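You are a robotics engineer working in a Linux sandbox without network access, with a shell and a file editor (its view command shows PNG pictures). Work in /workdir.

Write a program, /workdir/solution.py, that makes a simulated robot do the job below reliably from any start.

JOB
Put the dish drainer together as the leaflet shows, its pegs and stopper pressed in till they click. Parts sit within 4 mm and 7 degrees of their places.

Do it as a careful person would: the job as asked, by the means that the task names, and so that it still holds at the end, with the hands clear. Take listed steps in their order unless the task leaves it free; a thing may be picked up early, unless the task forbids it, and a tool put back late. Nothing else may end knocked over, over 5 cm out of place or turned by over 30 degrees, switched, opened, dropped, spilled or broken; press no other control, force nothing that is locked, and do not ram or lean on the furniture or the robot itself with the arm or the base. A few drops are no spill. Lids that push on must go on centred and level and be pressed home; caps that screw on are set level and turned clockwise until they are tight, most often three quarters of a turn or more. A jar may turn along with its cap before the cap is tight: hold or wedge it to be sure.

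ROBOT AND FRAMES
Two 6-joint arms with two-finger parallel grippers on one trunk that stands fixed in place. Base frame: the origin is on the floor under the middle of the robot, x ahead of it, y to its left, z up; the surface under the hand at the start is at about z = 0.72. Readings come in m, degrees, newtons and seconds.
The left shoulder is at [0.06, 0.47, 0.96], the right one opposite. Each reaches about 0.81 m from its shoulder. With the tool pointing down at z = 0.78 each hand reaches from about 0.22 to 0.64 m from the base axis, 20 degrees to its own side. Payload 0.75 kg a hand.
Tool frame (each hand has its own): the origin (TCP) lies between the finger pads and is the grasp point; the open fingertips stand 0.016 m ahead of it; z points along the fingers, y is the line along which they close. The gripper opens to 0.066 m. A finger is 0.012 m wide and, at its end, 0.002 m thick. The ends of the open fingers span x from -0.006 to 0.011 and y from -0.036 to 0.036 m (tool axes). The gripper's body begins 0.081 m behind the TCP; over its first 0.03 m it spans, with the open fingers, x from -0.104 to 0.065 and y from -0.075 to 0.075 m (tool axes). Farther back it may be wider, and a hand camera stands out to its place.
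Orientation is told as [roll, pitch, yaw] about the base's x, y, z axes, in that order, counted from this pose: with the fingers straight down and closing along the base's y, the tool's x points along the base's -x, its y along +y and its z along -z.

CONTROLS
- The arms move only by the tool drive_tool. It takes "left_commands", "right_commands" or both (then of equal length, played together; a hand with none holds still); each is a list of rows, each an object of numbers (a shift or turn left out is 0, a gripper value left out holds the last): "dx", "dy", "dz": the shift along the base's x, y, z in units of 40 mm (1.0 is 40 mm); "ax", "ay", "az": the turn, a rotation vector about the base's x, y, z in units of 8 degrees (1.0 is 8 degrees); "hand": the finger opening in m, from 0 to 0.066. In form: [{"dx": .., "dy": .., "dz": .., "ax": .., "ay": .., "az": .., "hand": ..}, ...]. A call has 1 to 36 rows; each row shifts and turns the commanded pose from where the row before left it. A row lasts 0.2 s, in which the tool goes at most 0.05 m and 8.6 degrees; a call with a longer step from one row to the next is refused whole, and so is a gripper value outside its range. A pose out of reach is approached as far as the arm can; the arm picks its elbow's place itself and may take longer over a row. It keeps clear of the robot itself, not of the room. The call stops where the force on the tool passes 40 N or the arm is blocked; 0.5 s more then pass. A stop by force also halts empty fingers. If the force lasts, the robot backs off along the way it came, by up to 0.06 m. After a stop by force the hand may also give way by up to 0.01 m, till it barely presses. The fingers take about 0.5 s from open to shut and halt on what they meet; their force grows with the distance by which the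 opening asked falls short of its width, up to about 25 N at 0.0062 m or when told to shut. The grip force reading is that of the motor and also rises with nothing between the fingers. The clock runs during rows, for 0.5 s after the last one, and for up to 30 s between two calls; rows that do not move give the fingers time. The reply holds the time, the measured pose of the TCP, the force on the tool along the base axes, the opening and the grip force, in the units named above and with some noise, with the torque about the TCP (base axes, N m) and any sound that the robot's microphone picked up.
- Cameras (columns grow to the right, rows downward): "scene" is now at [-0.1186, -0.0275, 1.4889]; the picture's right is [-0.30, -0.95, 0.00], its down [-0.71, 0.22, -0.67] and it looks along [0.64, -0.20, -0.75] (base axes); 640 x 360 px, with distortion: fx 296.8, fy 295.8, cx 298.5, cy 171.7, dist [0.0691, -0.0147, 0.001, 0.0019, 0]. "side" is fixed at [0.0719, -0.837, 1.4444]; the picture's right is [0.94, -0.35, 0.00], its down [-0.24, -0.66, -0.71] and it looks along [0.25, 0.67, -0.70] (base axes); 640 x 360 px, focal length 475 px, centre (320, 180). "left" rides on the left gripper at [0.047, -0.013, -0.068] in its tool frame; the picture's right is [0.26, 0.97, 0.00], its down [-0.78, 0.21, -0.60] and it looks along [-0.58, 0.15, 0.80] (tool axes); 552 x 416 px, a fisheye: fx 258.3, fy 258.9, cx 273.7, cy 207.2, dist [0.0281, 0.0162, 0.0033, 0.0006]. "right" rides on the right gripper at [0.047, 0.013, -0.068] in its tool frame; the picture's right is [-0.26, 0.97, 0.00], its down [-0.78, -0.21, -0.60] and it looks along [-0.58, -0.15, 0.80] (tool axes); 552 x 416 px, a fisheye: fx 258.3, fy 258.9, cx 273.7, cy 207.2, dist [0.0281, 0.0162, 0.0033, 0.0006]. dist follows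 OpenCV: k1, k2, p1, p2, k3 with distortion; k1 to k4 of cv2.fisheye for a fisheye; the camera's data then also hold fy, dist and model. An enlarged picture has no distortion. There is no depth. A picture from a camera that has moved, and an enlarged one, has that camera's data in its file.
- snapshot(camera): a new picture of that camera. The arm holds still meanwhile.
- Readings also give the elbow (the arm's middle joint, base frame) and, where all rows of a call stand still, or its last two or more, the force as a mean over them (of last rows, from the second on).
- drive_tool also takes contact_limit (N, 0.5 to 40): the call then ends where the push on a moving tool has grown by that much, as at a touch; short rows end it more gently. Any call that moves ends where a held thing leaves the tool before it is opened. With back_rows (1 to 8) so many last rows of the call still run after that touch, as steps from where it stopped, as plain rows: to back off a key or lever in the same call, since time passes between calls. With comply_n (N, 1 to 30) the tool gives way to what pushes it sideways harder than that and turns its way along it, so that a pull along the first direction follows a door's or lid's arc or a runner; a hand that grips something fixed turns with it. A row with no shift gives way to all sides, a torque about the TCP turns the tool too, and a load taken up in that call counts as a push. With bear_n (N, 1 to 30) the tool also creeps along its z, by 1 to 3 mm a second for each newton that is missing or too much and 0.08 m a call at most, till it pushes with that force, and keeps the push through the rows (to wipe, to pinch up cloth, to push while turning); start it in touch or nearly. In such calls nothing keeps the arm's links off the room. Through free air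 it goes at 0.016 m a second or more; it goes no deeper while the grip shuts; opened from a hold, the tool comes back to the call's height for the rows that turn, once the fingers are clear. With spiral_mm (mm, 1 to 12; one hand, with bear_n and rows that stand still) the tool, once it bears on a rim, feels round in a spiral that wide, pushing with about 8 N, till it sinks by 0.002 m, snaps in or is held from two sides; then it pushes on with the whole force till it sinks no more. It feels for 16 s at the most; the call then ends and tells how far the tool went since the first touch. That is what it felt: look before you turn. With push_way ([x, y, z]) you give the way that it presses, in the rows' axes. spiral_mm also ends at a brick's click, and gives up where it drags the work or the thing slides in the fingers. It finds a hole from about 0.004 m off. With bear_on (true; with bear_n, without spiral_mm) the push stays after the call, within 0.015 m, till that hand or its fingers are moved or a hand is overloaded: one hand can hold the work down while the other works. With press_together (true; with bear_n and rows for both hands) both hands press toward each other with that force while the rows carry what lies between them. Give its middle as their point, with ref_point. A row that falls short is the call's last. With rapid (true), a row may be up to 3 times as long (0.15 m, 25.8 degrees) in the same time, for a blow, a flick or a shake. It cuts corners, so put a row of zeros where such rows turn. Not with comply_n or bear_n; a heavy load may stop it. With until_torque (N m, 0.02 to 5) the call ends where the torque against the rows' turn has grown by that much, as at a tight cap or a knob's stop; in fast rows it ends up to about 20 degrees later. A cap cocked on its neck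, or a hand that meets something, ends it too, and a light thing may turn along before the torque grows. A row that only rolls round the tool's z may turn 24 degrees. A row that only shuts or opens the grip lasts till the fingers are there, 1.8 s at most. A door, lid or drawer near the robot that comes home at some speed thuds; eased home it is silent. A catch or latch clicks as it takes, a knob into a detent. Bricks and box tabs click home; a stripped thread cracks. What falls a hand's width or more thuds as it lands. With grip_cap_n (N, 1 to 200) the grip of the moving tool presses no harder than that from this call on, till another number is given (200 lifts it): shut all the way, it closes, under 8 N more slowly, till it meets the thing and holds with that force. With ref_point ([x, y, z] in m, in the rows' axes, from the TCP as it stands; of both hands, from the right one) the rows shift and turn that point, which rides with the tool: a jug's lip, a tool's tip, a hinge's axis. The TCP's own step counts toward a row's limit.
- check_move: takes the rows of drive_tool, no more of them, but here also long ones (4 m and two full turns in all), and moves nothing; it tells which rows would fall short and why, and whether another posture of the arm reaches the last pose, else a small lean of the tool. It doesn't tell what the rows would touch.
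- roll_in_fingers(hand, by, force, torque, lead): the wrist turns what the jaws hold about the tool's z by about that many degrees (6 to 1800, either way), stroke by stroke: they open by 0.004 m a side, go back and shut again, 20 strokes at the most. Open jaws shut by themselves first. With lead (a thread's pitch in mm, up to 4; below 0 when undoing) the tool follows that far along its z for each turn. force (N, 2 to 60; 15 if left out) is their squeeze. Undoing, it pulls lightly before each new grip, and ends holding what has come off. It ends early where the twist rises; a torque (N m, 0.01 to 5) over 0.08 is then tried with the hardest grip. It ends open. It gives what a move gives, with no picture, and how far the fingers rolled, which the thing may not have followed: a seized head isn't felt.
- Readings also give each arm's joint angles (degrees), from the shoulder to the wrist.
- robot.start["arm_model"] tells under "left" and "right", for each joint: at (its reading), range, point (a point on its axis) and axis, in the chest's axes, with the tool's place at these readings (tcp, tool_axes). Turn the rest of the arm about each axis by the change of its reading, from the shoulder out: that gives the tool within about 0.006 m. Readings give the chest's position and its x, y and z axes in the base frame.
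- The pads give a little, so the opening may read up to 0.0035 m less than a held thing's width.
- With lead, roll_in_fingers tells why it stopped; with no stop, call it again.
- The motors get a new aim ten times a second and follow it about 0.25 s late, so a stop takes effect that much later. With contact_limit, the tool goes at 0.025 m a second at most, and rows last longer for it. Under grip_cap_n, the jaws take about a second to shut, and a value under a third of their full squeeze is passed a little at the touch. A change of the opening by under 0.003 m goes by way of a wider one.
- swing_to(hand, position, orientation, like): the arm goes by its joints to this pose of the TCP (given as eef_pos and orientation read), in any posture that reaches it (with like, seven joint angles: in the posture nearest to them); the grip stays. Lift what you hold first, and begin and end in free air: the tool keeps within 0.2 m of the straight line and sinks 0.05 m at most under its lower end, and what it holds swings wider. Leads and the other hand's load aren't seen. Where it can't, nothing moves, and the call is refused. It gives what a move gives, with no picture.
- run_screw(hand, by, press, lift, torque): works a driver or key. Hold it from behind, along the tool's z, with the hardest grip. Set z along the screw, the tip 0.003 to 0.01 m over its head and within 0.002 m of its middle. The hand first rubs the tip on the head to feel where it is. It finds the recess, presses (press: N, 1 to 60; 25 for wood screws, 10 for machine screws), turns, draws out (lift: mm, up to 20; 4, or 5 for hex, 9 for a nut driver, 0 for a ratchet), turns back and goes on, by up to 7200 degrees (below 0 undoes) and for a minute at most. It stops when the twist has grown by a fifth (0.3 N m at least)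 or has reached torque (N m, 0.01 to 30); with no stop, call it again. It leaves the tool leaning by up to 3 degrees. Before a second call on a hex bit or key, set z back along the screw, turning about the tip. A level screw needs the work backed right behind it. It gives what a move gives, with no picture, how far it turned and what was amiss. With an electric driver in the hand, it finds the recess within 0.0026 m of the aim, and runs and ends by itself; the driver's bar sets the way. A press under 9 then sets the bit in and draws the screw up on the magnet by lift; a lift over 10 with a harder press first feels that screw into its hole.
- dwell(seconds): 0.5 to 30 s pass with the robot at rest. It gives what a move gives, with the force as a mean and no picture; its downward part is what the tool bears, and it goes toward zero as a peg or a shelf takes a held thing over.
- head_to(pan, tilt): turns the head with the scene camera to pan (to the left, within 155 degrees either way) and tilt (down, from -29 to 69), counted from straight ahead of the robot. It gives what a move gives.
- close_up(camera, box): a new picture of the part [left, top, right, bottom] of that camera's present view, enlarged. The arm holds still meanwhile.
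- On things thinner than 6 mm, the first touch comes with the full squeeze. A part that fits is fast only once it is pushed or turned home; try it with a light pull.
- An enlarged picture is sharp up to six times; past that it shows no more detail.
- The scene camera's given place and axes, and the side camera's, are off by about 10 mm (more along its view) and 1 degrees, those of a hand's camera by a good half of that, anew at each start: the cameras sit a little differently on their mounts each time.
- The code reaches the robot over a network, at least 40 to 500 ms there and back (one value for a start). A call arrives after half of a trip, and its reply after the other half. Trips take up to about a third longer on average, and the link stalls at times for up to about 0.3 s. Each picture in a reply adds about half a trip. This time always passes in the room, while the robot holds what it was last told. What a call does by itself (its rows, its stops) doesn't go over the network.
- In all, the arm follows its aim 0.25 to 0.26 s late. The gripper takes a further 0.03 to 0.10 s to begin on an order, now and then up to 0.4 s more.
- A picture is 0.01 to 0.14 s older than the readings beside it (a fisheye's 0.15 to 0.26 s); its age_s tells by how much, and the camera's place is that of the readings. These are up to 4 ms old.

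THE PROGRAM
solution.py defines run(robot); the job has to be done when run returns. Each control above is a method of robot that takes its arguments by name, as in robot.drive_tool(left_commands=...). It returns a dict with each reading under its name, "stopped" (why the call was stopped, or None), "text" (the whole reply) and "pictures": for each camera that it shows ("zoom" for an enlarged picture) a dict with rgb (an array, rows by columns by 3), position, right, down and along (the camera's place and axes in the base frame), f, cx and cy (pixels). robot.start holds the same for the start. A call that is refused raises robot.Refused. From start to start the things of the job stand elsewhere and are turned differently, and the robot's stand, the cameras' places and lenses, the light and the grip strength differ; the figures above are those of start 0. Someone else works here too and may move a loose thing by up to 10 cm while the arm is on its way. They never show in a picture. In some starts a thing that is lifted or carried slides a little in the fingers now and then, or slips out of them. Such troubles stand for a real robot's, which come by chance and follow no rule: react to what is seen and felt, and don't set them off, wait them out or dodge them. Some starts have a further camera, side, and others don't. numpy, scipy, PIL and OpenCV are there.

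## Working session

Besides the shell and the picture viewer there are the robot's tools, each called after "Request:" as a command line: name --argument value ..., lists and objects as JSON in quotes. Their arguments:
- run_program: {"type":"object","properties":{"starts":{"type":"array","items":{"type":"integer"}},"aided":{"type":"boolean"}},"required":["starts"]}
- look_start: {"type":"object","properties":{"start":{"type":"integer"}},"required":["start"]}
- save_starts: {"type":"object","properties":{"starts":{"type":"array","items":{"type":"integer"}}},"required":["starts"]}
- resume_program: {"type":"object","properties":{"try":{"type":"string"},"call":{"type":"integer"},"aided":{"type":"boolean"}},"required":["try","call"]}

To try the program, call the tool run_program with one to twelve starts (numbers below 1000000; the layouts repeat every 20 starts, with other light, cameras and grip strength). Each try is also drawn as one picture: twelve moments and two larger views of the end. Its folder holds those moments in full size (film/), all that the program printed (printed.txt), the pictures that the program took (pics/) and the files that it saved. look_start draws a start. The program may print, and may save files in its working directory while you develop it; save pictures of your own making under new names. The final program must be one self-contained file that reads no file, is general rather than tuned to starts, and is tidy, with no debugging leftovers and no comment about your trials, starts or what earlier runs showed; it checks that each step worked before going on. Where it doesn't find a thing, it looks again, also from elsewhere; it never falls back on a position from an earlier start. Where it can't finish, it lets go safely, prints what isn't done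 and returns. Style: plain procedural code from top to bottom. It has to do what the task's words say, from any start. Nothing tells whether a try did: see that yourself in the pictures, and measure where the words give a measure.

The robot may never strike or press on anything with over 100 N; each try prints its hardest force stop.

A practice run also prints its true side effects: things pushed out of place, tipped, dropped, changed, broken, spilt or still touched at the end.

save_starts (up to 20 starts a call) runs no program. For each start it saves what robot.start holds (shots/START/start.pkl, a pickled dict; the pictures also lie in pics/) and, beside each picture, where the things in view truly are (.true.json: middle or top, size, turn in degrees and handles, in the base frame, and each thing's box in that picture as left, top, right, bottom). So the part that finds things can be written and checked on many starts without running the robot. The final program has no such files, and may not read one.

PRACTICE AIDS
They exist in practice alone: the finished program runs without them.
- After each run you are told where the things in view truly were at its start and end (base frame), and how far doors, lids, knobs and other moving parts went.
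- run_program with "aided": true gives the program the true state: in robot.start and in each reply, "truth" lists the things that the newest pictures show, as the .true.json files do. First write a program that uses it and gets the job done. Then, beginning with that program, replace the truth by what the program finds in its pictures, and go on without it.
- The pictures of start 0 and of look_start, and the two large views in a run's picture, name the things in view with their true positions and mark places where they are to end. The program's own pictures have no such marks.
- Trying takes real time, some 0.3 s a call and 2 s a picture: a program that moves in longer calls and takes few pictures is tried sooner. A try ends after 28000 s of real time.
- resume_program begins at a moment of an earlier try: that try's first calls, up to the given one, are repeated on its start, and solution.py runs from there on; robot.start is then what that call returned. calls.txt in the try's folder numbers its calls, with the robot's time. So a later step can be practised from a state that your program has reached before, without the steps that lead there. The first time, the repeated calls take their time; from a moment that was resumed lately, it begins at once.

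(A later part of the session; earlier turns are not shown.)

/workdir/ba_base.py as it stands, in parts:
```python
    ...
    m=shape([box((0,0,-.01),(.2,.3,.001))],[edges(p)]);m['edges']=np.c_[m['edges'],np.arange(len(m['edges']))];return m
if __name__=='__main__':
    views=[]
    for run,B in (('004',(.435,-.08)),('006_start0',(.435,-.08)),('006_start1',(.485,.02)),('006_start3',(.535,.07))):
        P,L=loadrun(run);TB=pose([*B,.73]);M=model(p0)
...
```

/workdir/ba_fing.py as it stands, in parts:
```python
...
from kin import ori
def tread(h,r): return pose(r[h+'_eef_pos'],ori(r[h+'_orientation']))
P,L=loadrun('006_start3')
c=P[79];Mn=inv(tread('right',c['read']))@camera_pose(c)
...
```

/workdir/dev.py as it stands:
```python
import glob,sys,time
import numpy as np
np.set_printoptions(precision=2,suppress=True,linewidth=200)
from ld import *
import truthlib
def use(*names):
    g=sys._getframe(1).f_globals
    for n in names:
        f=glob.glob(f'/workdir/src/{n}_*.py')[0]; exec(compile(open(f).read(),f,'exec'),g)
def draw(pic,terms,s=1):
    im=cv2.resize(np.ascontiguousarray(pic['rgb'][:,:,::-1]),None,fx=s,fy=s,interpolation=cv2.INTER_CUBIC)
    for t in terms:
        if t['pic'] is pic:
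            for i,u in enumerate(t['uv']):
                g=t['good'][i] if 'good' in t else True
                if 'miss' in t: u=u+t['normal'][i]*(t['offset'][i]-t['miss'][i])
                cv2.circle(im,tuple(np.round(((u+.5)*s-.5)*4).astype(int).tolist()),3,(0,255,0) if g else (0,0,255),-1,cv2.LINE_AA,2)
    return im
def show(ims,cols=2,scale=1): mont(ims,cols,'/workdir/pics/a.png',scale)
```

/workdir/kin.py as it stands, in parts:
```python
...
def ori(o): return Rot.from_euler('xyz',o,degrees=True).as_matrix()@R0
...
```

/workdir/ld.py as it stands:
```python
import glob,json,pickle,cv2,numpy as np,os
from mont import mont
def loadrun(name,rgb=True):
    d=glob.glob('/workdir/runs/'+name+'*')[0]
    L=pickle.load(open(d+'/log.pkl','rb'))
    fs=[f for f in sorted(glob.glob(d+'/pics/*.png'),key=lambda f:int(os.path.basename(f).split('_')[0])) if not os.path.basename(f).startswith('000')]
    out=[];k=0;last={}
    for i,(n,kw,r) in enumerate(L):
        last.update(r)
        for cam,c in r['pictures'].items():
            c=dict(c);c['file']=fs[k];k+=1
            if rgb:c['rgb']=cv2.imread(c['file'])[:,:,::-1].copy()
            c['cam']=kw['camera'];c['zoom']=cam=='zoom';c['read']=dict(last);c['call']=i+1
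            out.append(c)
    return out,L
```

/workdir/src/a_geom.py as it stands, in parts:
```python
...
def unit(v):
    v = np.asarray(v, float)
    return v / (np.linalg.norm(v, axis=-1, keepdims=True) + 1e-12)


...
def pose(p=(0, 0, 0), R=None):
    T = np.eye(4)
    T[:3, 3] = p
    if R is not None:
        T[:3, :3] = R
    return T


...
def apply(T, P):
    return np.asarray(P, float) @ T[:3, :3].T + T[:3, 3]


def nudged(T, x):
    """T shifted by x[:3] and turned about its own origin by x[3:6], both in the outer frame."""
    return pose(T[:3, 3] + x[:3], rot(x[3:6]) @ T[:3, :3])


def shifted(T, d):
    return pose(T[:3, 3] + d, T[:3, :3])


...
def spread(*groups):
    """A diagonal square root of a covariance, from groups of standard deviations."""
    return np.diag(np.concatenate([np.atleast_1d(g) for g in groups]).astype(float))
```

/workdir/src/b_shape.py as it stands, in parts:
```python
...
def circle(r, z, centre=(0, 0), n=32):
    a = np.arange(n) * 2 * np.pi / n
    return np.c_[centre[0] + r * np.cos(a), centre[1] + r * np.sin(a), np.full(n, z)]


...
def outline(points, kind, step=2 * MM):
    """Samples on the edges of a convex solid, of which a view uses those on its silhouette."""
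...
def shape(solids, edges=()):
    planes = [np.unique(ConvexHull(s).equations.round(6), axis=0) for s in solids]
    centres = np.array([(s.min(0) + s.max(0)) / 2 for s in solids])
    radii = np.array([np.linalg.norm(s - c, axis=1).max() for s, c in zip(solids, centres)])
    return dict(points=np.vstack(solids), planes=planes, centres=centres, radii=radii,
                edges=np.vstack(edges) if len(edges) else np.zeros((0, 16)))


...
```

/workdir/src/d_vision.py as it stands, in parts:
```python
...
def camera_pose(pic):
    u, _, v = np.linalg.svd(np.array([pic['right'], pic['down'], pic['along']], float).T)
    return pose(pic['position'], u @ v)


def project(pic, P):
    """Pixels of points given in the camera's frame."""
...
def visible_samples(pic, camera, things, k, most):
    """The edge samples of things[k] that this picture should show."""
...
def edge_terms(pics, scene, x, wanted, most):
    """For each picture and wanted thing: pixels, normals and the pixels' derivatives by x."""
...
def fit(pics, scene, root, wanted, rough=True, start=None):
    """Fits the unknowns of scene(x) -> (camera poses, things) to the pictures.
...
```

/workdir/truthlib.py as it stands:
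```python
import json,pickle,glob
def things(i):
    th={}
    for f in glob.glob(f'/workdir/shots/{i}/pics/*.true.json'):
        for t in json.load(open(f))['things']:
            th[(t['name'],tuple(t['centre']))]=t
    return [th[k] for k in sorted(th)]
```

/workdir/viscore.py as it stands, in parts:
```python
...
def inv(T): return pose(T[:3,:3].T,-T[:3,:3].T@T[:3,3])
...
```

View /workdir/pics/a.png

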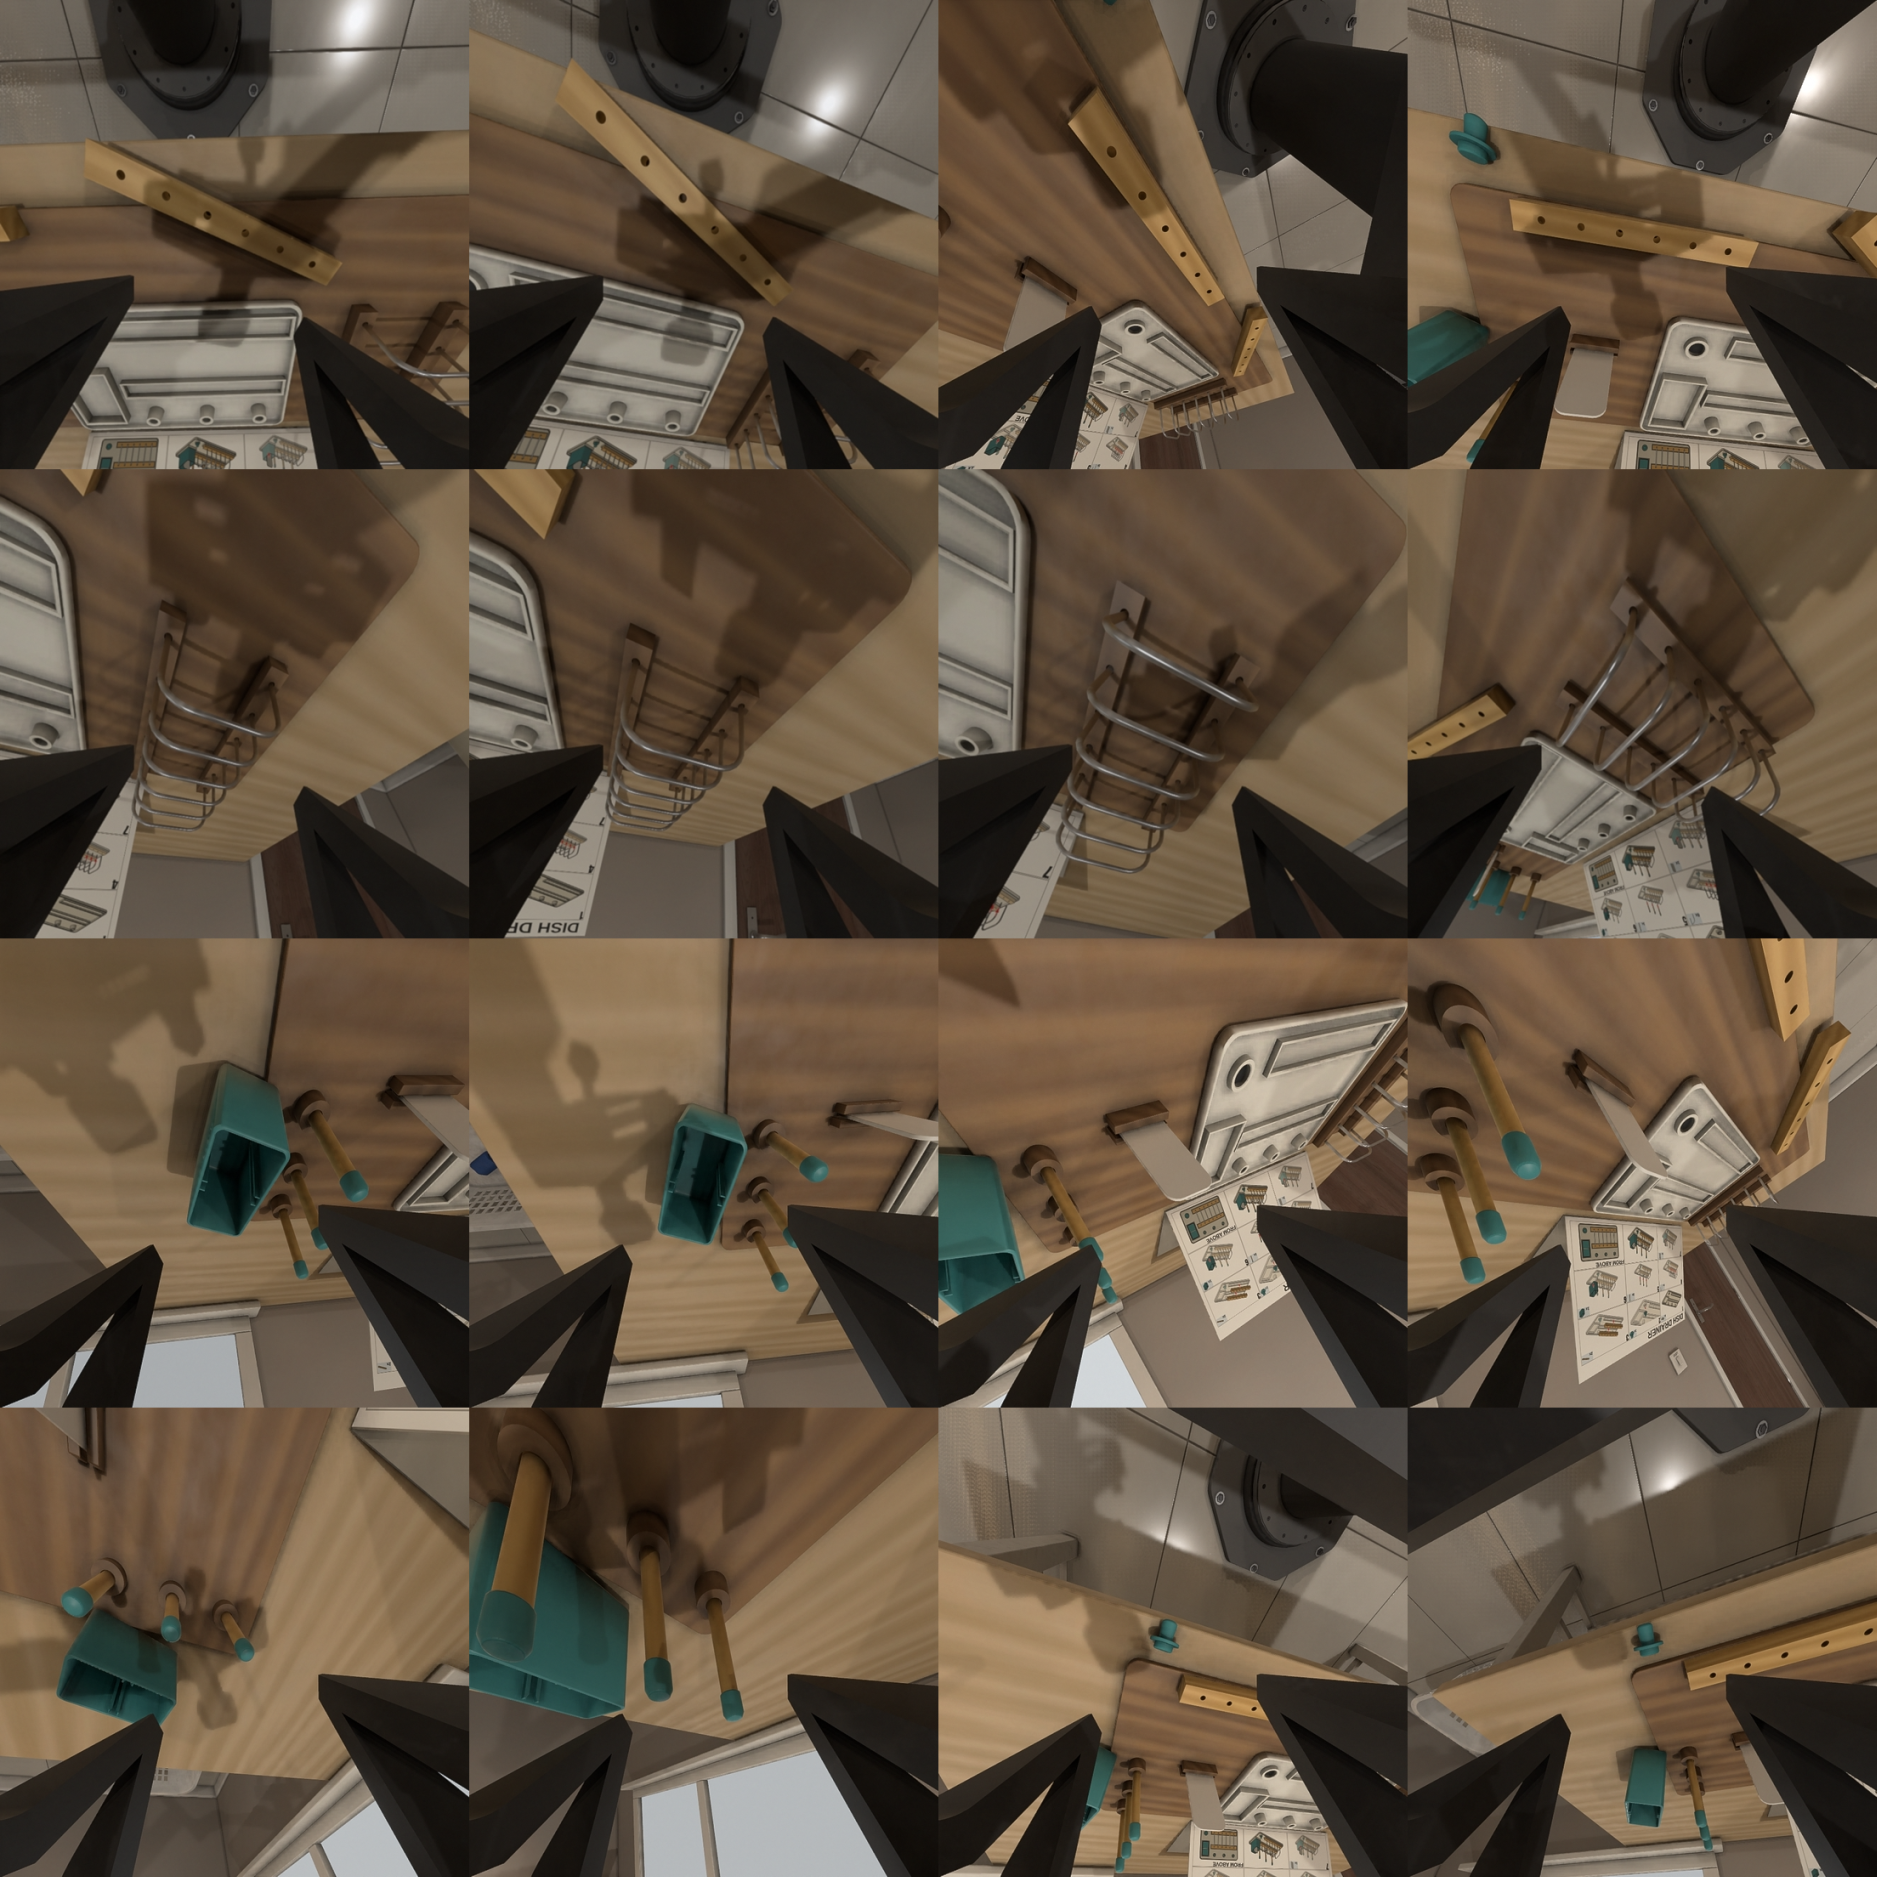

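```bash
cd /workdir && cat >> src/d_vision.py <<'E'


def mosaic(tiles):
    """One wide picture from enlarged pictures of the same camera."""
    f = tiles[0]['f']
    low = np.min([[-t['cx'] * f / t['f'], -t['cy'] * f / t['f']] for t in tiles], 0)
    high = np.max([(np.array(t['rgb'].shape[1::-1]) - [t['cx'], t['cy']]) * f / t['f'] for t in tiles], 0)
    size = tuple(int(v) for v in high - low)
    total, weights = np.zeros((*size[::-1], 3), np.float32), np.zeros((*size[::-1], 1), np.float32)
    for t in tiles:
        s = f / t['f']
        M = np.c_[s * np.eye(2), -low - .5 - s * (np.array([t['cx'], t['cy']]) - .5)]
        rows, columns = (np.minimum(np.arange(n), np.arange(n)[::-1]) for n in t['rgb'].shape[:2])
        weight = cv2.warpAffine(np.minimum.outer(rows, columns).astype(np.float32), M, size)[..., None]
        total += weight * cv2.warpAffine(np.ascontiguousarray(t['rgb']), M, size, flags=cv2.INTER_CUBIC,
                                         borderMode=cv2.BORDER_REPLICATE)
        weights += weight
    return dict(tiles[0], rgb=(total / (weights + 1e-6)).astype(np.uint8), cx=-low[0], cy=-low[1])
E
cat > sba.py <<'E'
# generic shape bundle adjustment: views = list of dict(pic, cam, T, root, [arg], [others]); f(p,arg)->body
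from dev import *
from scipy.spatial import cKDTree
use('a','b','d')
def sba(f,p,names,views,sig,iters=4,first_rough=True,dp=.3):
    p=np.array(p,float);p0=p.copy();sig=np.broadcast_to(sig,p.shape)
    free=np.flatnonzero(sig>0)
    for it in range(iters):
        cache={}
        def body(k,arg):
            if (k,arg) not in cache:
                q=p.copy()
                if k>=0:q[k]+=dp
                cache[k,arg]=f(q,arg)
            return cache[k,arg]
        H=np.diag(1/sig[free]**2);g=-(p-p0)[free]/sig[free]**2;tot=[0,0]
        for v in views:
            args=v.get('args',[None]*len(v['pics']))
            def scene(x,k=-1):
                return v['scene'](x,[body(k,a) for a in v.get('args',[None])])
            r=fit(v['pics'],scene,v['root'],v.get('wanted',[0]),rough=first_rough and it==0 and 'x' not in v,start=v.get('x'))
            v['x']=r['x'];v['r']=r
            G=sum(r['good'].values());S=sum(r['seen'].values());tot[0]+=G;tot[1]+=S
            if G<.4*S or G<20: continue
            A=[];B=[];m=[];w=[]
            cams,th=scene(r['x'])
            for t in r['terms']:
                gd=t['good']
                if gd.sum()<3: continue
                n=t['normal'][gd];uv=t['uv'][gd]+n*(t['offset']-t['miss'])[gd,None]
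                Ti=inv(cams[t['view']])@th[t['thing']][1]
                uv=project(t['pic'],apply(Ti,t['rows'][gd,:3]))
                cols=[]
                for k in free:
                    _,tk=scene(r['x'],k)
                    rows=visible_samples(t['pic'],cams[t['view']],tk,t['thing'],5000)
                    Tk=inv(cams[t['view']])@tk[t['thing']][1]
                    u2=project(t['pic'],apply(Tk,rows[:,:3]))
                    d,j=cKDTree(np.c_[rows[:,:3],rows[:,12:15]*.003]).query(np.c_[t['rows'][gd,:3],t['rows'][gd,12:15]*.003])
                    tg=unit(project(t['pic'],apply(Tk,rows[j,:3]+1e-4*rows[j,3:6]))-u2[j]);n2=tg[:,::-1]*[1,-1];n2*=np.sign((n2*n).sum(1))[:,None]
                    c=((u2[j]-uv)*n2).sum(1)/dp
                    cols.append(np.where((d<.002)&(abs(c)<2.5*t['scale'][gd]*MM),c,0))
                B.append(np.array(cols).T);A.append(np.einsum('nk,nkd->nd',n,t['J'][gd]));m.append(t['miss'][gd]);w.append(.15/t['noise'][gd]**2)
            A,B,m,w=map(np.concatenate,(A,B,m,w))
            Haa=A.T@(A*w[:,None])+np.eye(A.shape[1]);Hab=A.T@(B*w[:,None])
            H+=B.T@(B*w[:,None])-Hab.T@np.linalg.solve(Haa,Hab)
            z=np.linalg.lstsq(v['root'],r['x'],rcond=None)[0]
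            g+=B.T@(w*m)-Hab.T@np.linalg.solve(Haa,A.T@(w*m)-z)
        p[free]+=np.linalg.solve(H,g)
        print(it,tot,' '.join(f'{n}={x:.2f}' for n,x in zip(names,p)),flush=True)
    print('sd',' '.join(f'{names[k]}:{s:.2f}' for k,s in zip(free,np.sqrt(np.diag(np.linalg.inv(H))))))
    return p
def crop(pic,terms,s=2,size=260):
    uv=np.vstack([t['uv'] for t in terms if t['pic'] is pic]);c=(uv.min(0)+uv.max(0))/2;h=max((uv.max(0)-uv.min(0)).max()/2+15,30)
    x0,y0=(c-h).astype(int);n=int(2*h);k=size*s/n
    M=np.array([[k,0,-x0*k+(k-1)/2],[0,k,-y0*k+(k-1)/2]])
    im=cv2.warpAffine(np.ascontiguousarray(pic['rgb'][:,:,::-1]),M,(size*s,size*s),flags=cv2.INTER_CUBIC)
    for t in terms:
        if t['pic'] is pic:
            for i,u in enumerate(t['uv']):
                if 'miss' in t: u=u+t['normal'][i]*(t['offset'][i]-t['miss'][i])
                cv2.circle(im,tuple(np.round((M@np.r_[u,1])*4).astype(int).tolist()),3,(0,255,0) if 'good' not in t or t['good'][i] else (0,0,255),-1,cv2.LINE_AA,2)
    return im
E
cat > ba_f.py <<'E'
from sba import *
names='x1 x2 zt xf xn x1o x2o t0 xfo xno tf tn gap'.split()
p0=[-7,4,16,-16,12,-7,4,2,-16,16,16,16,0]
def finger(p,arg):
    d=dict(zip(names,np.array(p)*MM));s=arg
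    P=np.array([[d['x1'],0,d['zt']],[d['x2'],0,d['zt']],[d['xf'],0,-.04],[d['xn'],0,-.04],[d['x1o'],d['t0'],d['zt']],[d['x2o'],d['t0'],d['zt']],[d['xfo'],d['tf'],-.04],[d['xno'],d['tn'],-.04]])
    P=(P+[0,d['gap'],0])*[1,s,1]
    E=outline(P,LIGHT,1*MM);E[:,12:15]*=-1
    return shape([P],[E[E[:,2]>-.035]])
if __name__=='__main__':
  views=[]
  for run in ('006_start0','006_start1','006_start3'):
    P,L=loadrun(run)
    for h in ('left','right'):
        pics=[p for p in P[77:93] if p['cam']==h and p['zoom']]
        C=inv(pose(pics[0]['read'][h+'_eef_pos'],__import__('kin').ori(pics[0]['read'][h+'_orientation'])))@camera_pose(pics[0])
        print(h,(C[:3]*1000).round(1).tolist(),[p['read'][h+'_gripper_width'] for p in pics])
        views.append((pics,C,h))
  ims=[]
  for pics,C,h in views[:2]+views[4:]:
    for p in pics:
        w=p['read'][h+'_gripper_width']
        th=[(finger(p0,s),pose([0,s*w/2,0])) for s in (1,-1)]
        ims.append(draw(p,edge_terms([p],lambda x:([C],th),np.zeros(1),[0,1],300)))
  show(ims,4,.8)
E
python ba_f.py
```

```text
left [[256.1, -776.7, -575.4, 48.1], [966.6, 205.2, 153.3, -13.6], [-1.0, -595.5, 803.4, -68.2]] [0.0661, 0.0399, 0.0199, 0.0]
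right [[-256.8, -775.7, -576.4, 46.7], [966.5, -206.6, -152.5, 13.1], [-0.8, -596.3, 802.8, -67.4]] [0.066, 0.0401, 0.0199, 0.0003]
left [[256.3, -775.3, -577.2, 48.3], [966.6, 205.4, 153.3, -12.7], [-0.3, -597.2, 802.1, -68.0]] [0.066, 0.0399, 0.0202, 0.0003]
right [[-256.6, -775.8, -576.4, 47.0], [966.5, -205.8, -153.2, 12.0], [0.2, -596.4, 802.7, -68.0]] [0.066, 0.0401, 0.0199, 0.0]
left [[257.9, -775.3, -576.6, 47.9], [966.2, 207.4, 153.2, -12.0], [0.8, -596.6, 802.5, -68.2]] [0.0661, 0.0401, 0.02, 0.0]
right [[-254.1, -775.1, -578.4, 47.6], [967.2, -203.7, -151.9, 11.7], [-0.1, -598.0, 801.5, -67.4]] [0.0662, 0.0398, 0.0198, 0.0001]
```

View /workdir/pics/a.png

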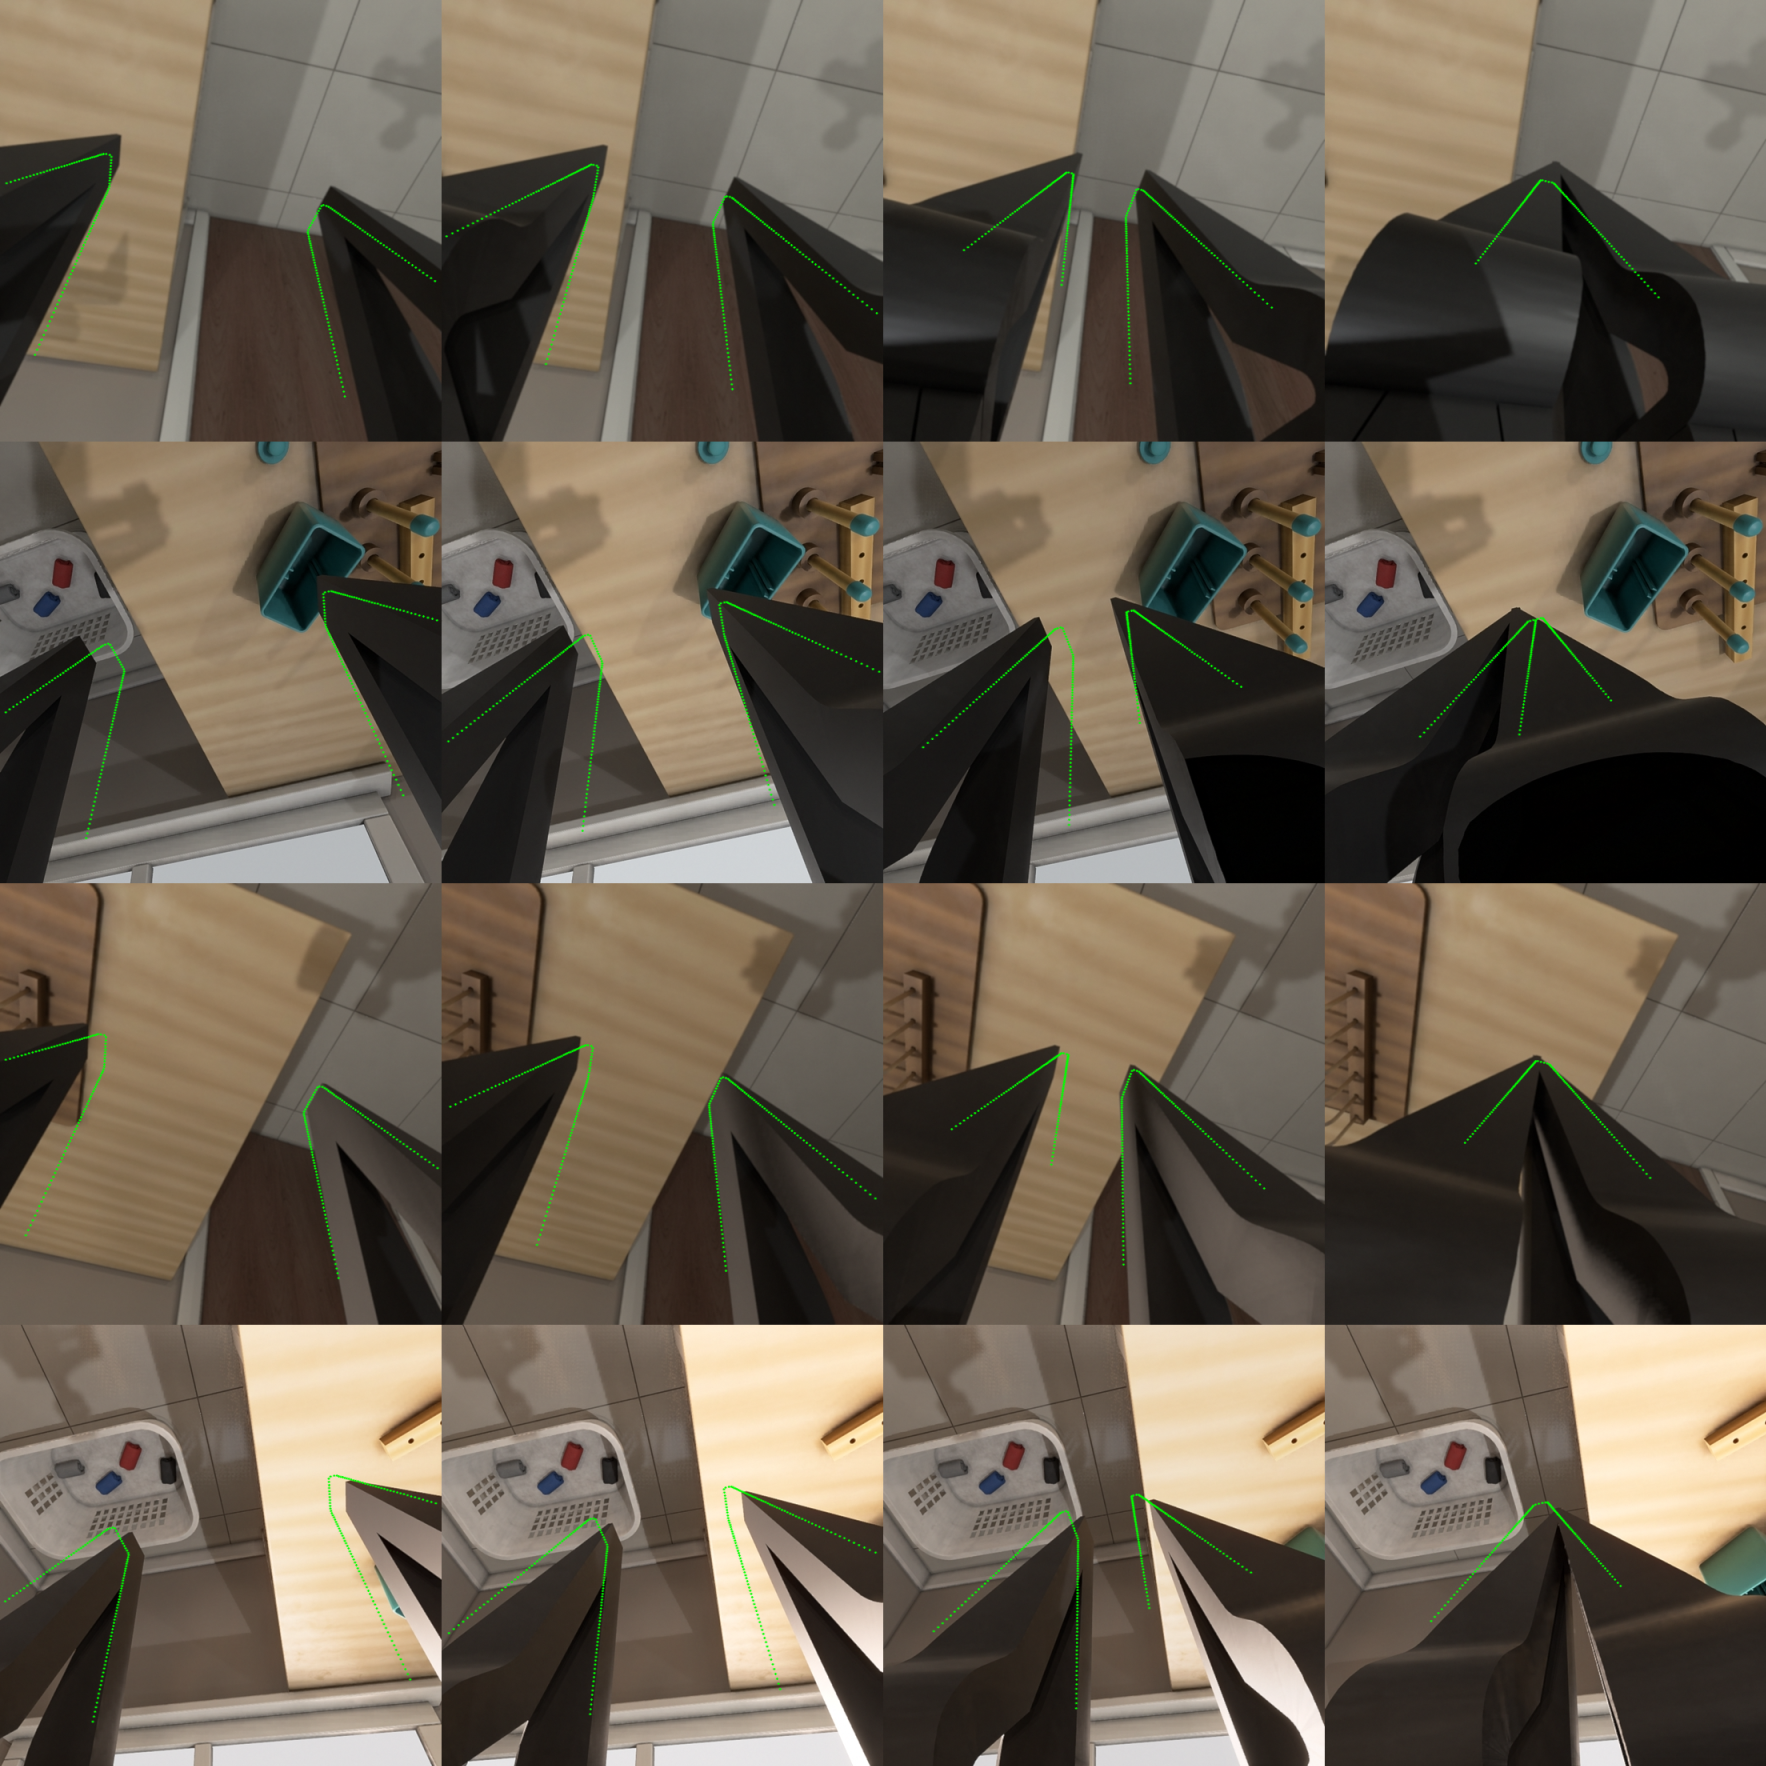

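```bash
cd /workdir && python - <<'E'
s=open('ba_f.py').read()
s=s[:s.index("if __name__")].replace("p0=[-7,4,16,-16,12,-7,4,2,-16,16,16,16,0]","p0=[-6,6,16,-16,15,-6,6,1.5,-16,21,24,24,0]")+'''
if __name__=='__main__':
  import kin
  views=[]
  for run in ('006_start0','006_start1','006_start3','007_start21','007_start22','007_start23','007_start27','007_start30','007_start32'):
    P,L=loadrun(run)
    for h in ('left','right'):
        pics=[p for p in (P[77:89] if '006' in run else P[13:]) if p['cam']==h and p['zoom']][:3]
        C=inv(pose(pics[0]['read'][h+'_eef_pos'],kin.ori(pics[0]['read'][h+'_orientation'])))@camera_pose(pics[0])
        ws=[p['read'][h+'_gripper_width'] for p in pics]
        # each picture has its own finger pair, placed far apart
        def scene(x,b,C=C,ws=ws):
            return [shifted(nudged(C,x),[0,0,-k*1.]) for k in range(len(ws))][::1],[(b[j],pose([0,s*w/2,-k*1.])) for k,w in enumerate(ws) for j,s in enumerate((1,-1))]
        def scene(x,b,C=C,ws=ws):
            G=[pose([k*5.,0,0]) for k in range(len(ws))]
            return [g@nudged(C,x) for g in G],[(b[j],g@pose([0,s*w/2,0])) for g,w in zip(G,ws) for j,s in enumerate((1,-1))]
        views.append(dict(pics=pics,scene=scene,root=spread([.0035]*3,[.008]*3),args=[1,-1],wanted=list(range(2*len(ws)))))
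  sig=[2,2,.1,5,5,2,2,1,5,5,8,8,1]
  p=sba(finger,p0,names,views,sig,6)
  for v in views: v.pop('x')
  p=sba(finger,p,names,views,sig,6)
  for v in views: print(v['x'][:3]*1e3,v['x'][3:]/DEG,sum(v['r']['good'].values()),sum(v['r']['seen'].values()))
  show([draw(q,v['r']['terms']) for v in views[:6] for q in v['pics'][::2]],4,.8)
'''
open('ba_f.py','w').write(s)
E
time python ba_f.py
```

```text
0 [7013, 11749] x1=-5.27 x2=7.07 zt=15.95 xf=-16.80 xn=14.75 x1o=-6.00 x2o=6.87 t0=1.69 xfo=-16.00 xno=19.31 tf=24.00 tn=24.63 gap=0.10
1 [7534, 11801] x1=-5.54 x2=7.35 zt=15.96 xf=-16.91 xn=14.16 x1o=-6.00 x2o=6.64 t0=2.07 xfo=-16.00 xno=18.45 tf=24.00 tn=25.50 gap=0.19
2 [7825, 11799] x1=-5.77 x2=7.13 zt=15.96 xf=-16.76 xn=14.28 x1o=-6.00 x2o=6.40 t0=2.37 xfo=-16.00 xno=18.34 tf=24.00 tn=25.41 gap=0.28
3 [7956, 11838] x1=-5.93 x2=6.91 zt=15.97 xf=-16.68 xn=14.57 x1o=-6.00 x2o=6.36 t0=2.22 xfo=-16.00 xno=18.24 tf=24.00 tn=25.28 gap=0.33
4 [8041, 11929] x1=-5.99 x2=6.89 zt=15.97 xf=-16.66 xn=14.97 x1o=-6.00 x2o=6.24 t0=2.28 xfo=-16.00 xno=18.22 tf=24.00 tn=24.94 gap=0.40
5 [8103, 11941] x1=-6.10 x2=6.68 zt=15.99 xf=-16.56 xn=16.41 x1o=-6.00 x2o=6.25 t0=2.04 xfo=-16.00 xno=18.24 tf=24.00 tn=24.85 gap=0.50
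sd x1:0.09 x2:0.08 zt:0.10 xf:0.11 xn:1.14 x1o:2.00 x2o:0.10 t0:0.15 xfo:5.00 xno:0.10 tf:8.00 tn:0.26 gap:0.04
0 [8279, 11965] x1=-6.16 x2=6.75 zt=15.96 xf=-16.62 xn=17.25 x1o=-6.00 x2o=6.14 t0=2.11 xfo=-16.00 xno=18.16 tf=24.00 tn=24.61 gap=0.63
1 [8315, 11949] x1=-6.30 x2=6.52 zt=15.93 xf=-16.65 xn=18.32 x1o=-6.00 x2o=6.15 t0=1.82 xfo=-16.00 xno=18.05 tf=24.00 tn=24.54 gap=0.76
2 [8469, 12055] x1=-6.38 x2=6.53 zt=15.97 xf=-16.64 xn=19.30 x1o=-6.00 x2o=6.04 t0=1.82 xfo=-16.00 xno=18.13 tf=24.00 tn=24.15 gap=0.89
3 [8458, 12008] x1=-6.38 x2=6.46 zt=15.98 xf=-16.51 xn=20.88 x1o=-6.00 x2o=6.11 t0=1.61 xfo=-16.00 xno=18.28 tf=24.00 tn=23.78 gap=1.02
4 [8584, 12085] x1=-6.35 x2=6.46 zt=15.99 xf=-16.41 xn=21.85 x1o=-6.00 x2o=6.19 t0=1.39 xfo=-16.00 xno=18.36 tf=24.00 tn=23.42 gap=1.14
5 [8636, 12036] x1=-6.32 x2=6.45 zt=15.99 xf=-16.28 xn=22.95 x1o=-6.00 x2o=6.22 t0=1.26 xfo=-16.00 xno=18.52 tf=24.00 tn=22.97 gap=1.24
sd x1:0.08 x2:0.05 zt:0.10 xf:0.13 xn:0.73 x1o:2.00 x2o:0.08 t0:0.12 xfo:5.00 xno:0.15 tf:8.00 tn:0.26 gap:0.04
[-2.85 -1.11 -1.98] [ 0.2  -0.2   0.25] 403 650
[-5.65  1.95  8.23] [-0.75 -0.29 -0.23] 347 604
[ 1.51 -1.26 -5.63] [ 0.86  0.21 -0.47] 439 669
[-3.21 -2.95  5.27] [-0.12 -0.57 -0.04] 376 626
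[-1.64  2.54  3.65] [ 0.16  0.19 -0.43] 315 640
[ 4.48 -4.87  0.34] [-0.36  0.51  0.24] 397 660
[  6.64   3.42 -10.91] [0.95 0.03 1.45] 554 702
[-8.59 -4.43  2.92] [-1.62 -0.17 -0.68] 507 651
[0.26 4.64 1.8 ] [1.07 0.15 0.8 ] 489 687
[-0.65 -0.47 -0.02] [-1.51 -0.1  -0.56] 531 690
[ 2.94 -0.48 -6.68] [ 0.19 -0.38  1.32] 567 726
[ 0.07 -1.98 -3.66] [-0.54  0.19 -0.6 ] 537 705
[5.48 5.29 3.33] [0.84 0.34 0.82] 487 681
[-2.38 -0.28 -0.62] [-1.77 -0.18 -1.34] 526 687
[-1.7   7.24  9.24] [1.1  0.15 0.41] 559 633
[-3.92 -5.11  4.16] [-0.71  0.2  -1.06] 580 654
[-0.47 -0.23  2.6 ] [1.28 0.24 1.1 ] 507 684
[-4.74 -1.33 -2.83] [-1.43 -0.23 -0.47] 515 687
real	1m20.631s
user	1m25.780s
sys	0m1.324s
```

View /workdir/pics/a.png

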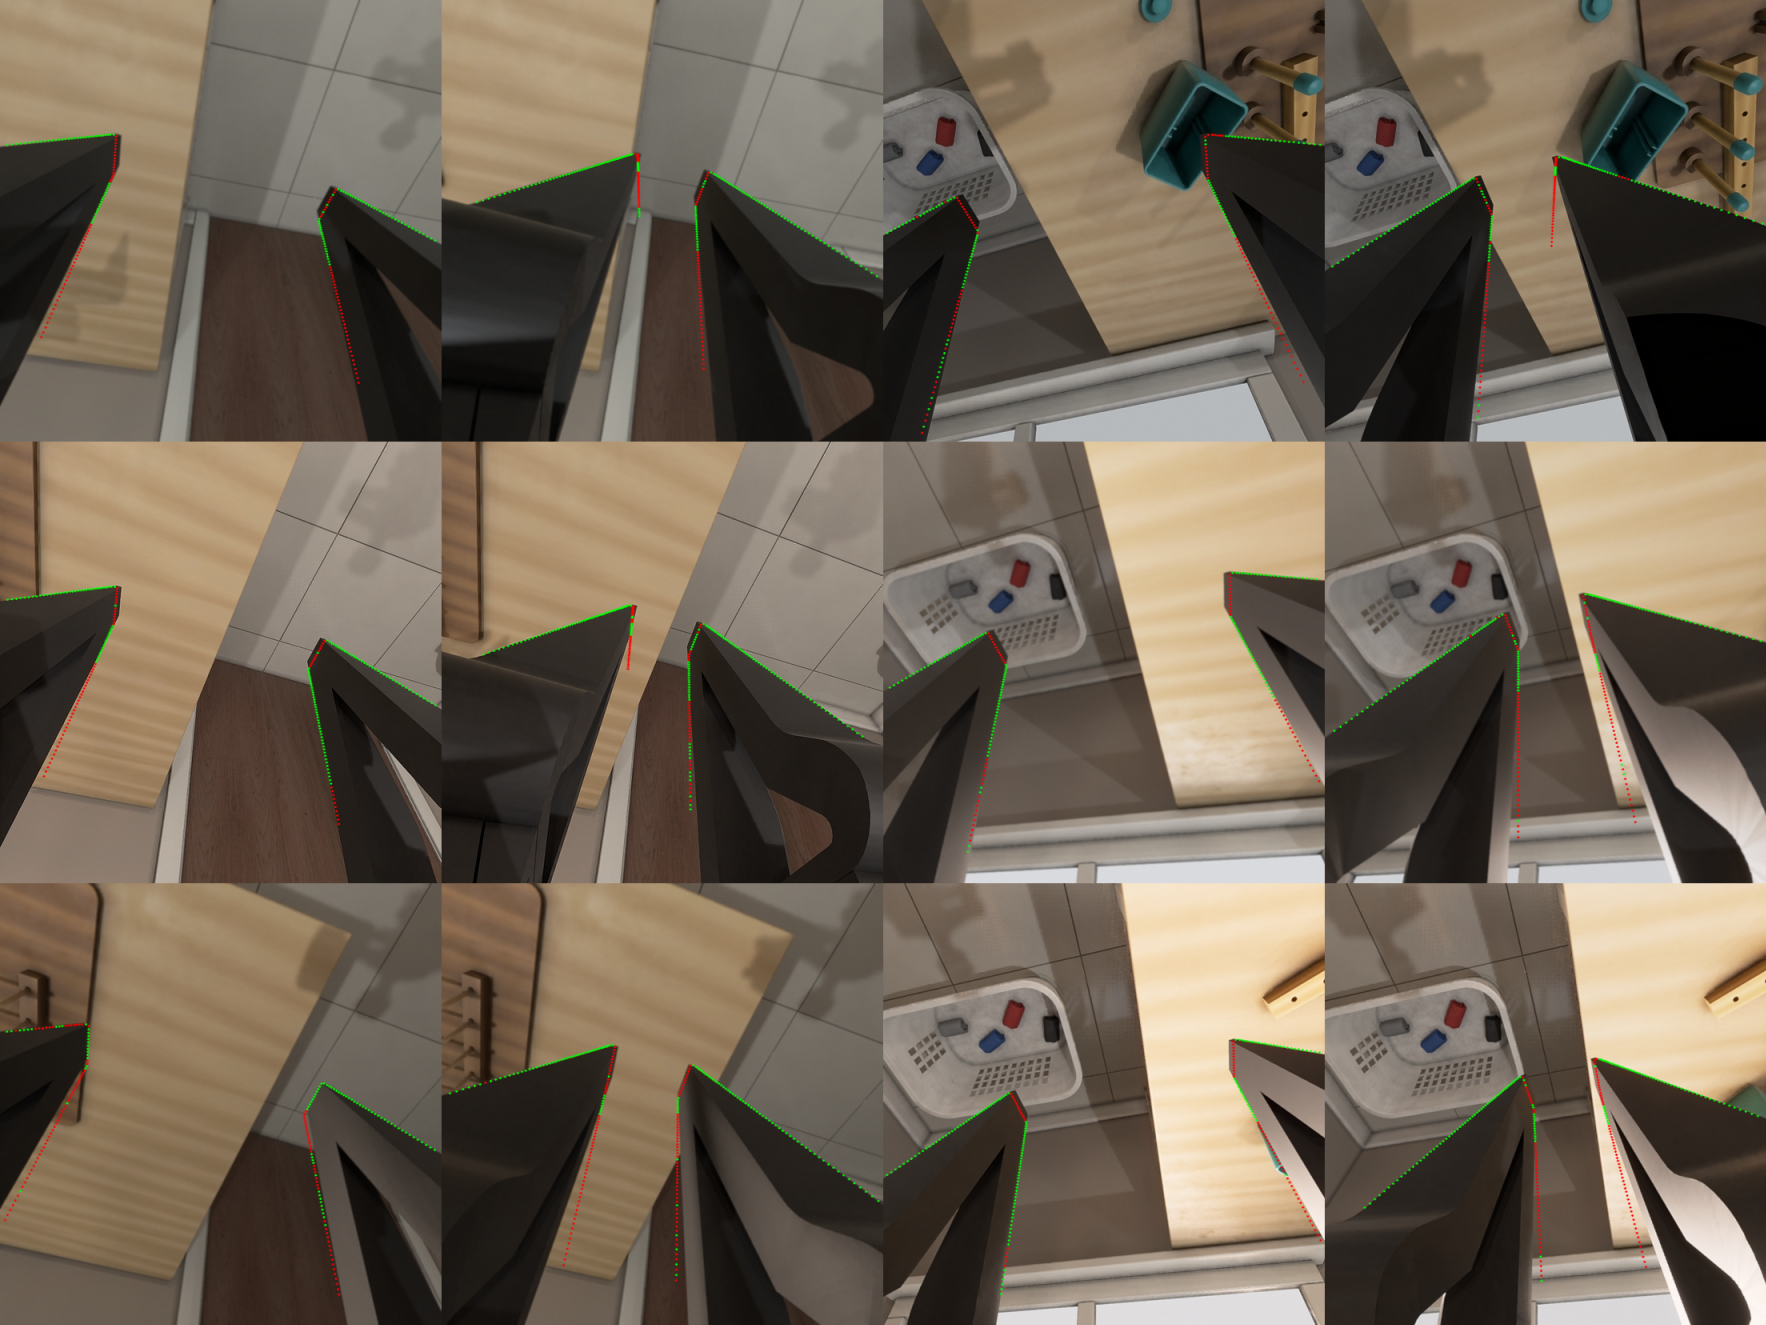

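```bash
cd /workdir && python - <<'E'
s=open('ba_f.py').read()
s=s.replace("tn gap'","tn gap gf gn'").replace("p0=[-6,6,16,-16,15,-6,6,1.5,-16,21,24,24,0]","p0=[-6,6,16,-16.5,17,-6,6,2,-16,18,24,24,0,2.5,2.5]")
s=s.replace("[d['xf'],0,-.04],[d['xn'],0,-.04]","[d['xf'],d['gf'],-.04],[d['xn'],d['gf'],-.04]").replace("5,5,8,8,1]","5,5,8,8,1,3,0]")
open('ba_f.py','w').write(s)
E
time python ba_f.py
```

```text
0 [8223, 12131] x1=-4.91 x2=6.85 zt=15.99 xf=-16.51 xn=14.47 x1o=-6.00 x2o=6.79 t0=1.59 xfo=-16.00 xno=18.47 tf=24.00 tn=25.05 gap=0.08 gf=2.76 gn=2.50
1 [8519, 12172] x1=-4.50 x2=6.91 zt=15.99 xf=-17.82 xn=15.95 x1o=-6.00 x2o=6.74 t0=1.61 xfo=-16.00 xno=18.17 tf=24.00 tn=25.68 gap=0.07 gf=3.28 gn=2.50
2 [8965, 12153] x1=-3.65 x2=7.12 zt=15.99 xf=-19.74 xn=16.72 x1o=-6.00 x2o=6.81 t0=1.82 xfo=-16.00 xno=18.26 tf=24.00 tn=25.74 gap=0.05 gf=4.10 gn=2.50
3 [10481, 12187] x1=-3.41 x2=6.99 zt=15.99 xf=-21.75 xn=17.00 x1o=-6.00 x2o=6.51 t0=2.11 xfo=-16.00 xno=18.33 tf=24.00 tn=25.38 gap=0.05 gf=4.85 gn=2.50
4 [11085, 12199] x1=-3.27 x2=6.99 zt=16.00 xf=-23.11 xn=17.00 x1o=-6.00 x2o=6.59 t0=2.06 xfo=-16.00 xno=18.11 tf=24.00 tn=26.00 gap=0.01 gf=5.45 gn=2.50
5 [11200, 12253] x1=-3.22 x2=7.03 zt=16.00 xf=-23.32 xn=17.00 x1o=-6.09 x2o=6.61 t0=2.10 xfo=-16.00 xno=18.09 tf=24.00 tn=26.15 gap=-0.00 gf=5.57 gn=2.50
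sd x1:0.06 x2:0.07 zt:0.10 xf:0.19 xn:5.00 x1o:0.34 x2o:0.06 t0:0.11 xfo:5.00 xno:0.14 tf:8.00 tn:0.23 gap:0.03 gf:0.07
0 [11215, 12266] x1=-3.22 x2=7.04 zt=16.00 xf=-23.32 xn=17.00 x1o=-6.17 x2o=6.62 t0=2.11 xfo=-16.00 xno=18.10 tf=24.00 tn=26.14 gap=-0.00 gf=5.57 gn=2.50
1 [11223, 12272] x1=-3.27 x2=7.01 zt=16.00 xf=-23.34 xn=17.00 x1o=-6.23 x2o=6.59 t0=2.10 xfo=-16.00 xno=18.08 tf=24.00 tn=26.12 gap=0.00 gf=5.56 gn=2.50
2 [11221, 12269] x1=-3.32 x2=6.97 zt=15.99 xf=-23.26 xn=17.00 x1o=-6.30 x2o=6.55 t0=2.09 xfo=-16.00 xno=18.12 tf=24.00 tn=26.06 gap=0.01 gf=5.53 gn=2.50
3 [11242, 12289] x1=-3.37 x2=6.91 zt=15.99 xf=-23.33 xn=17.00 x1o=-6.37 x2o=6.50 t0=2.09 xfo=-16.00 xno=18.06 tf=24.00 tn=26.06 gap=0.01 gf=5.54 gn=2.50
4 [11250, 12295] x1=-3.42 x2=6.84 zt=16.00 xf=-23.47 xn=17.00 x1o=-6.13 x2o=6.49 t0=1.97 xfo=-16.00 xno=17.93 tf=24.00 tn=26.13 gap=0.01 gf=5.55 gn=2.50
5 [11213, 12260] x1=-3.44 x2=6.87 zt=16.00 xf=-23.51 xn=17.00 x1o=-6.30 x2o=6.42 t0=2.10 xfo=-16.00 xno=17.91 tf=24.00 tn=26.13 gap=0.00 gf=5.57 gn=2.50
sd x1:0.05 x2:0.08 zt:0.10 xf:0.19 xn:5.00 x1o:0.19 x2o:0.05 t0:0.11 xfo:5.00 xno:0.14 tf:8.00 tn:0.23 gap:0.03 gf:0.07
[-2.01 -1.92 -3.36] [-0.29 -0.33  0.13] 674 674
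[-4.92  2.95  7.07] [-0.17 -0.46  0.01] 580 629
[ 2.21 -2.4  -6.48] [ 0.28  0.04 -0.74] 691 691
[-2.23 -2.19  3.97] [ 0.3  -0.85  0.12] 577 638
[-2.47  1.99  6.43] [-0.24  0.07 -0.7 ] 487 625
[ 5.48 -4.37 -0.19] [-0.02  0.09  0.34] 583 663
[ 3.63 -7.86 -5.85] [-0.66  0.13 -2.26] 624 708
[-8.6  -1.61  1.83] [-0.05  0.13  0.  ] 593 672
[1.05 2.92 0.21] [0.3  0.05 0.34] 582 699
[-0.54  2.47 -1.32] [-0.21  0.12  0.27] 669 708
[ 3.24 -2.94 -8.04] [-0.85 -0.26  0.68] 696 735
[ 0.63  0.45 -5.63] [0.43 0.28 0.04] 669 720
[6.42 3.43 1.72] [0.1  0.14 0.24] 624 684
[-2.39  3.33 -1.83] [-0.1   0.06 -0.36] 656 708
[-0.93  4.91  8.08] [-0.1  -0.09 -0.29] 634 645
[-3.43 -2.36  2.98] [ 0.74  0.16 -0.29] 663 666
[-0.31 -3.11  1.46] [0.02 0.38 0.24] 609 693
[-4.74  1.26 -4.13] [-0.19  0.08  0.17] 602 702
real	1m31.007s
user	1m36.221s
sys	0m1.311s
```

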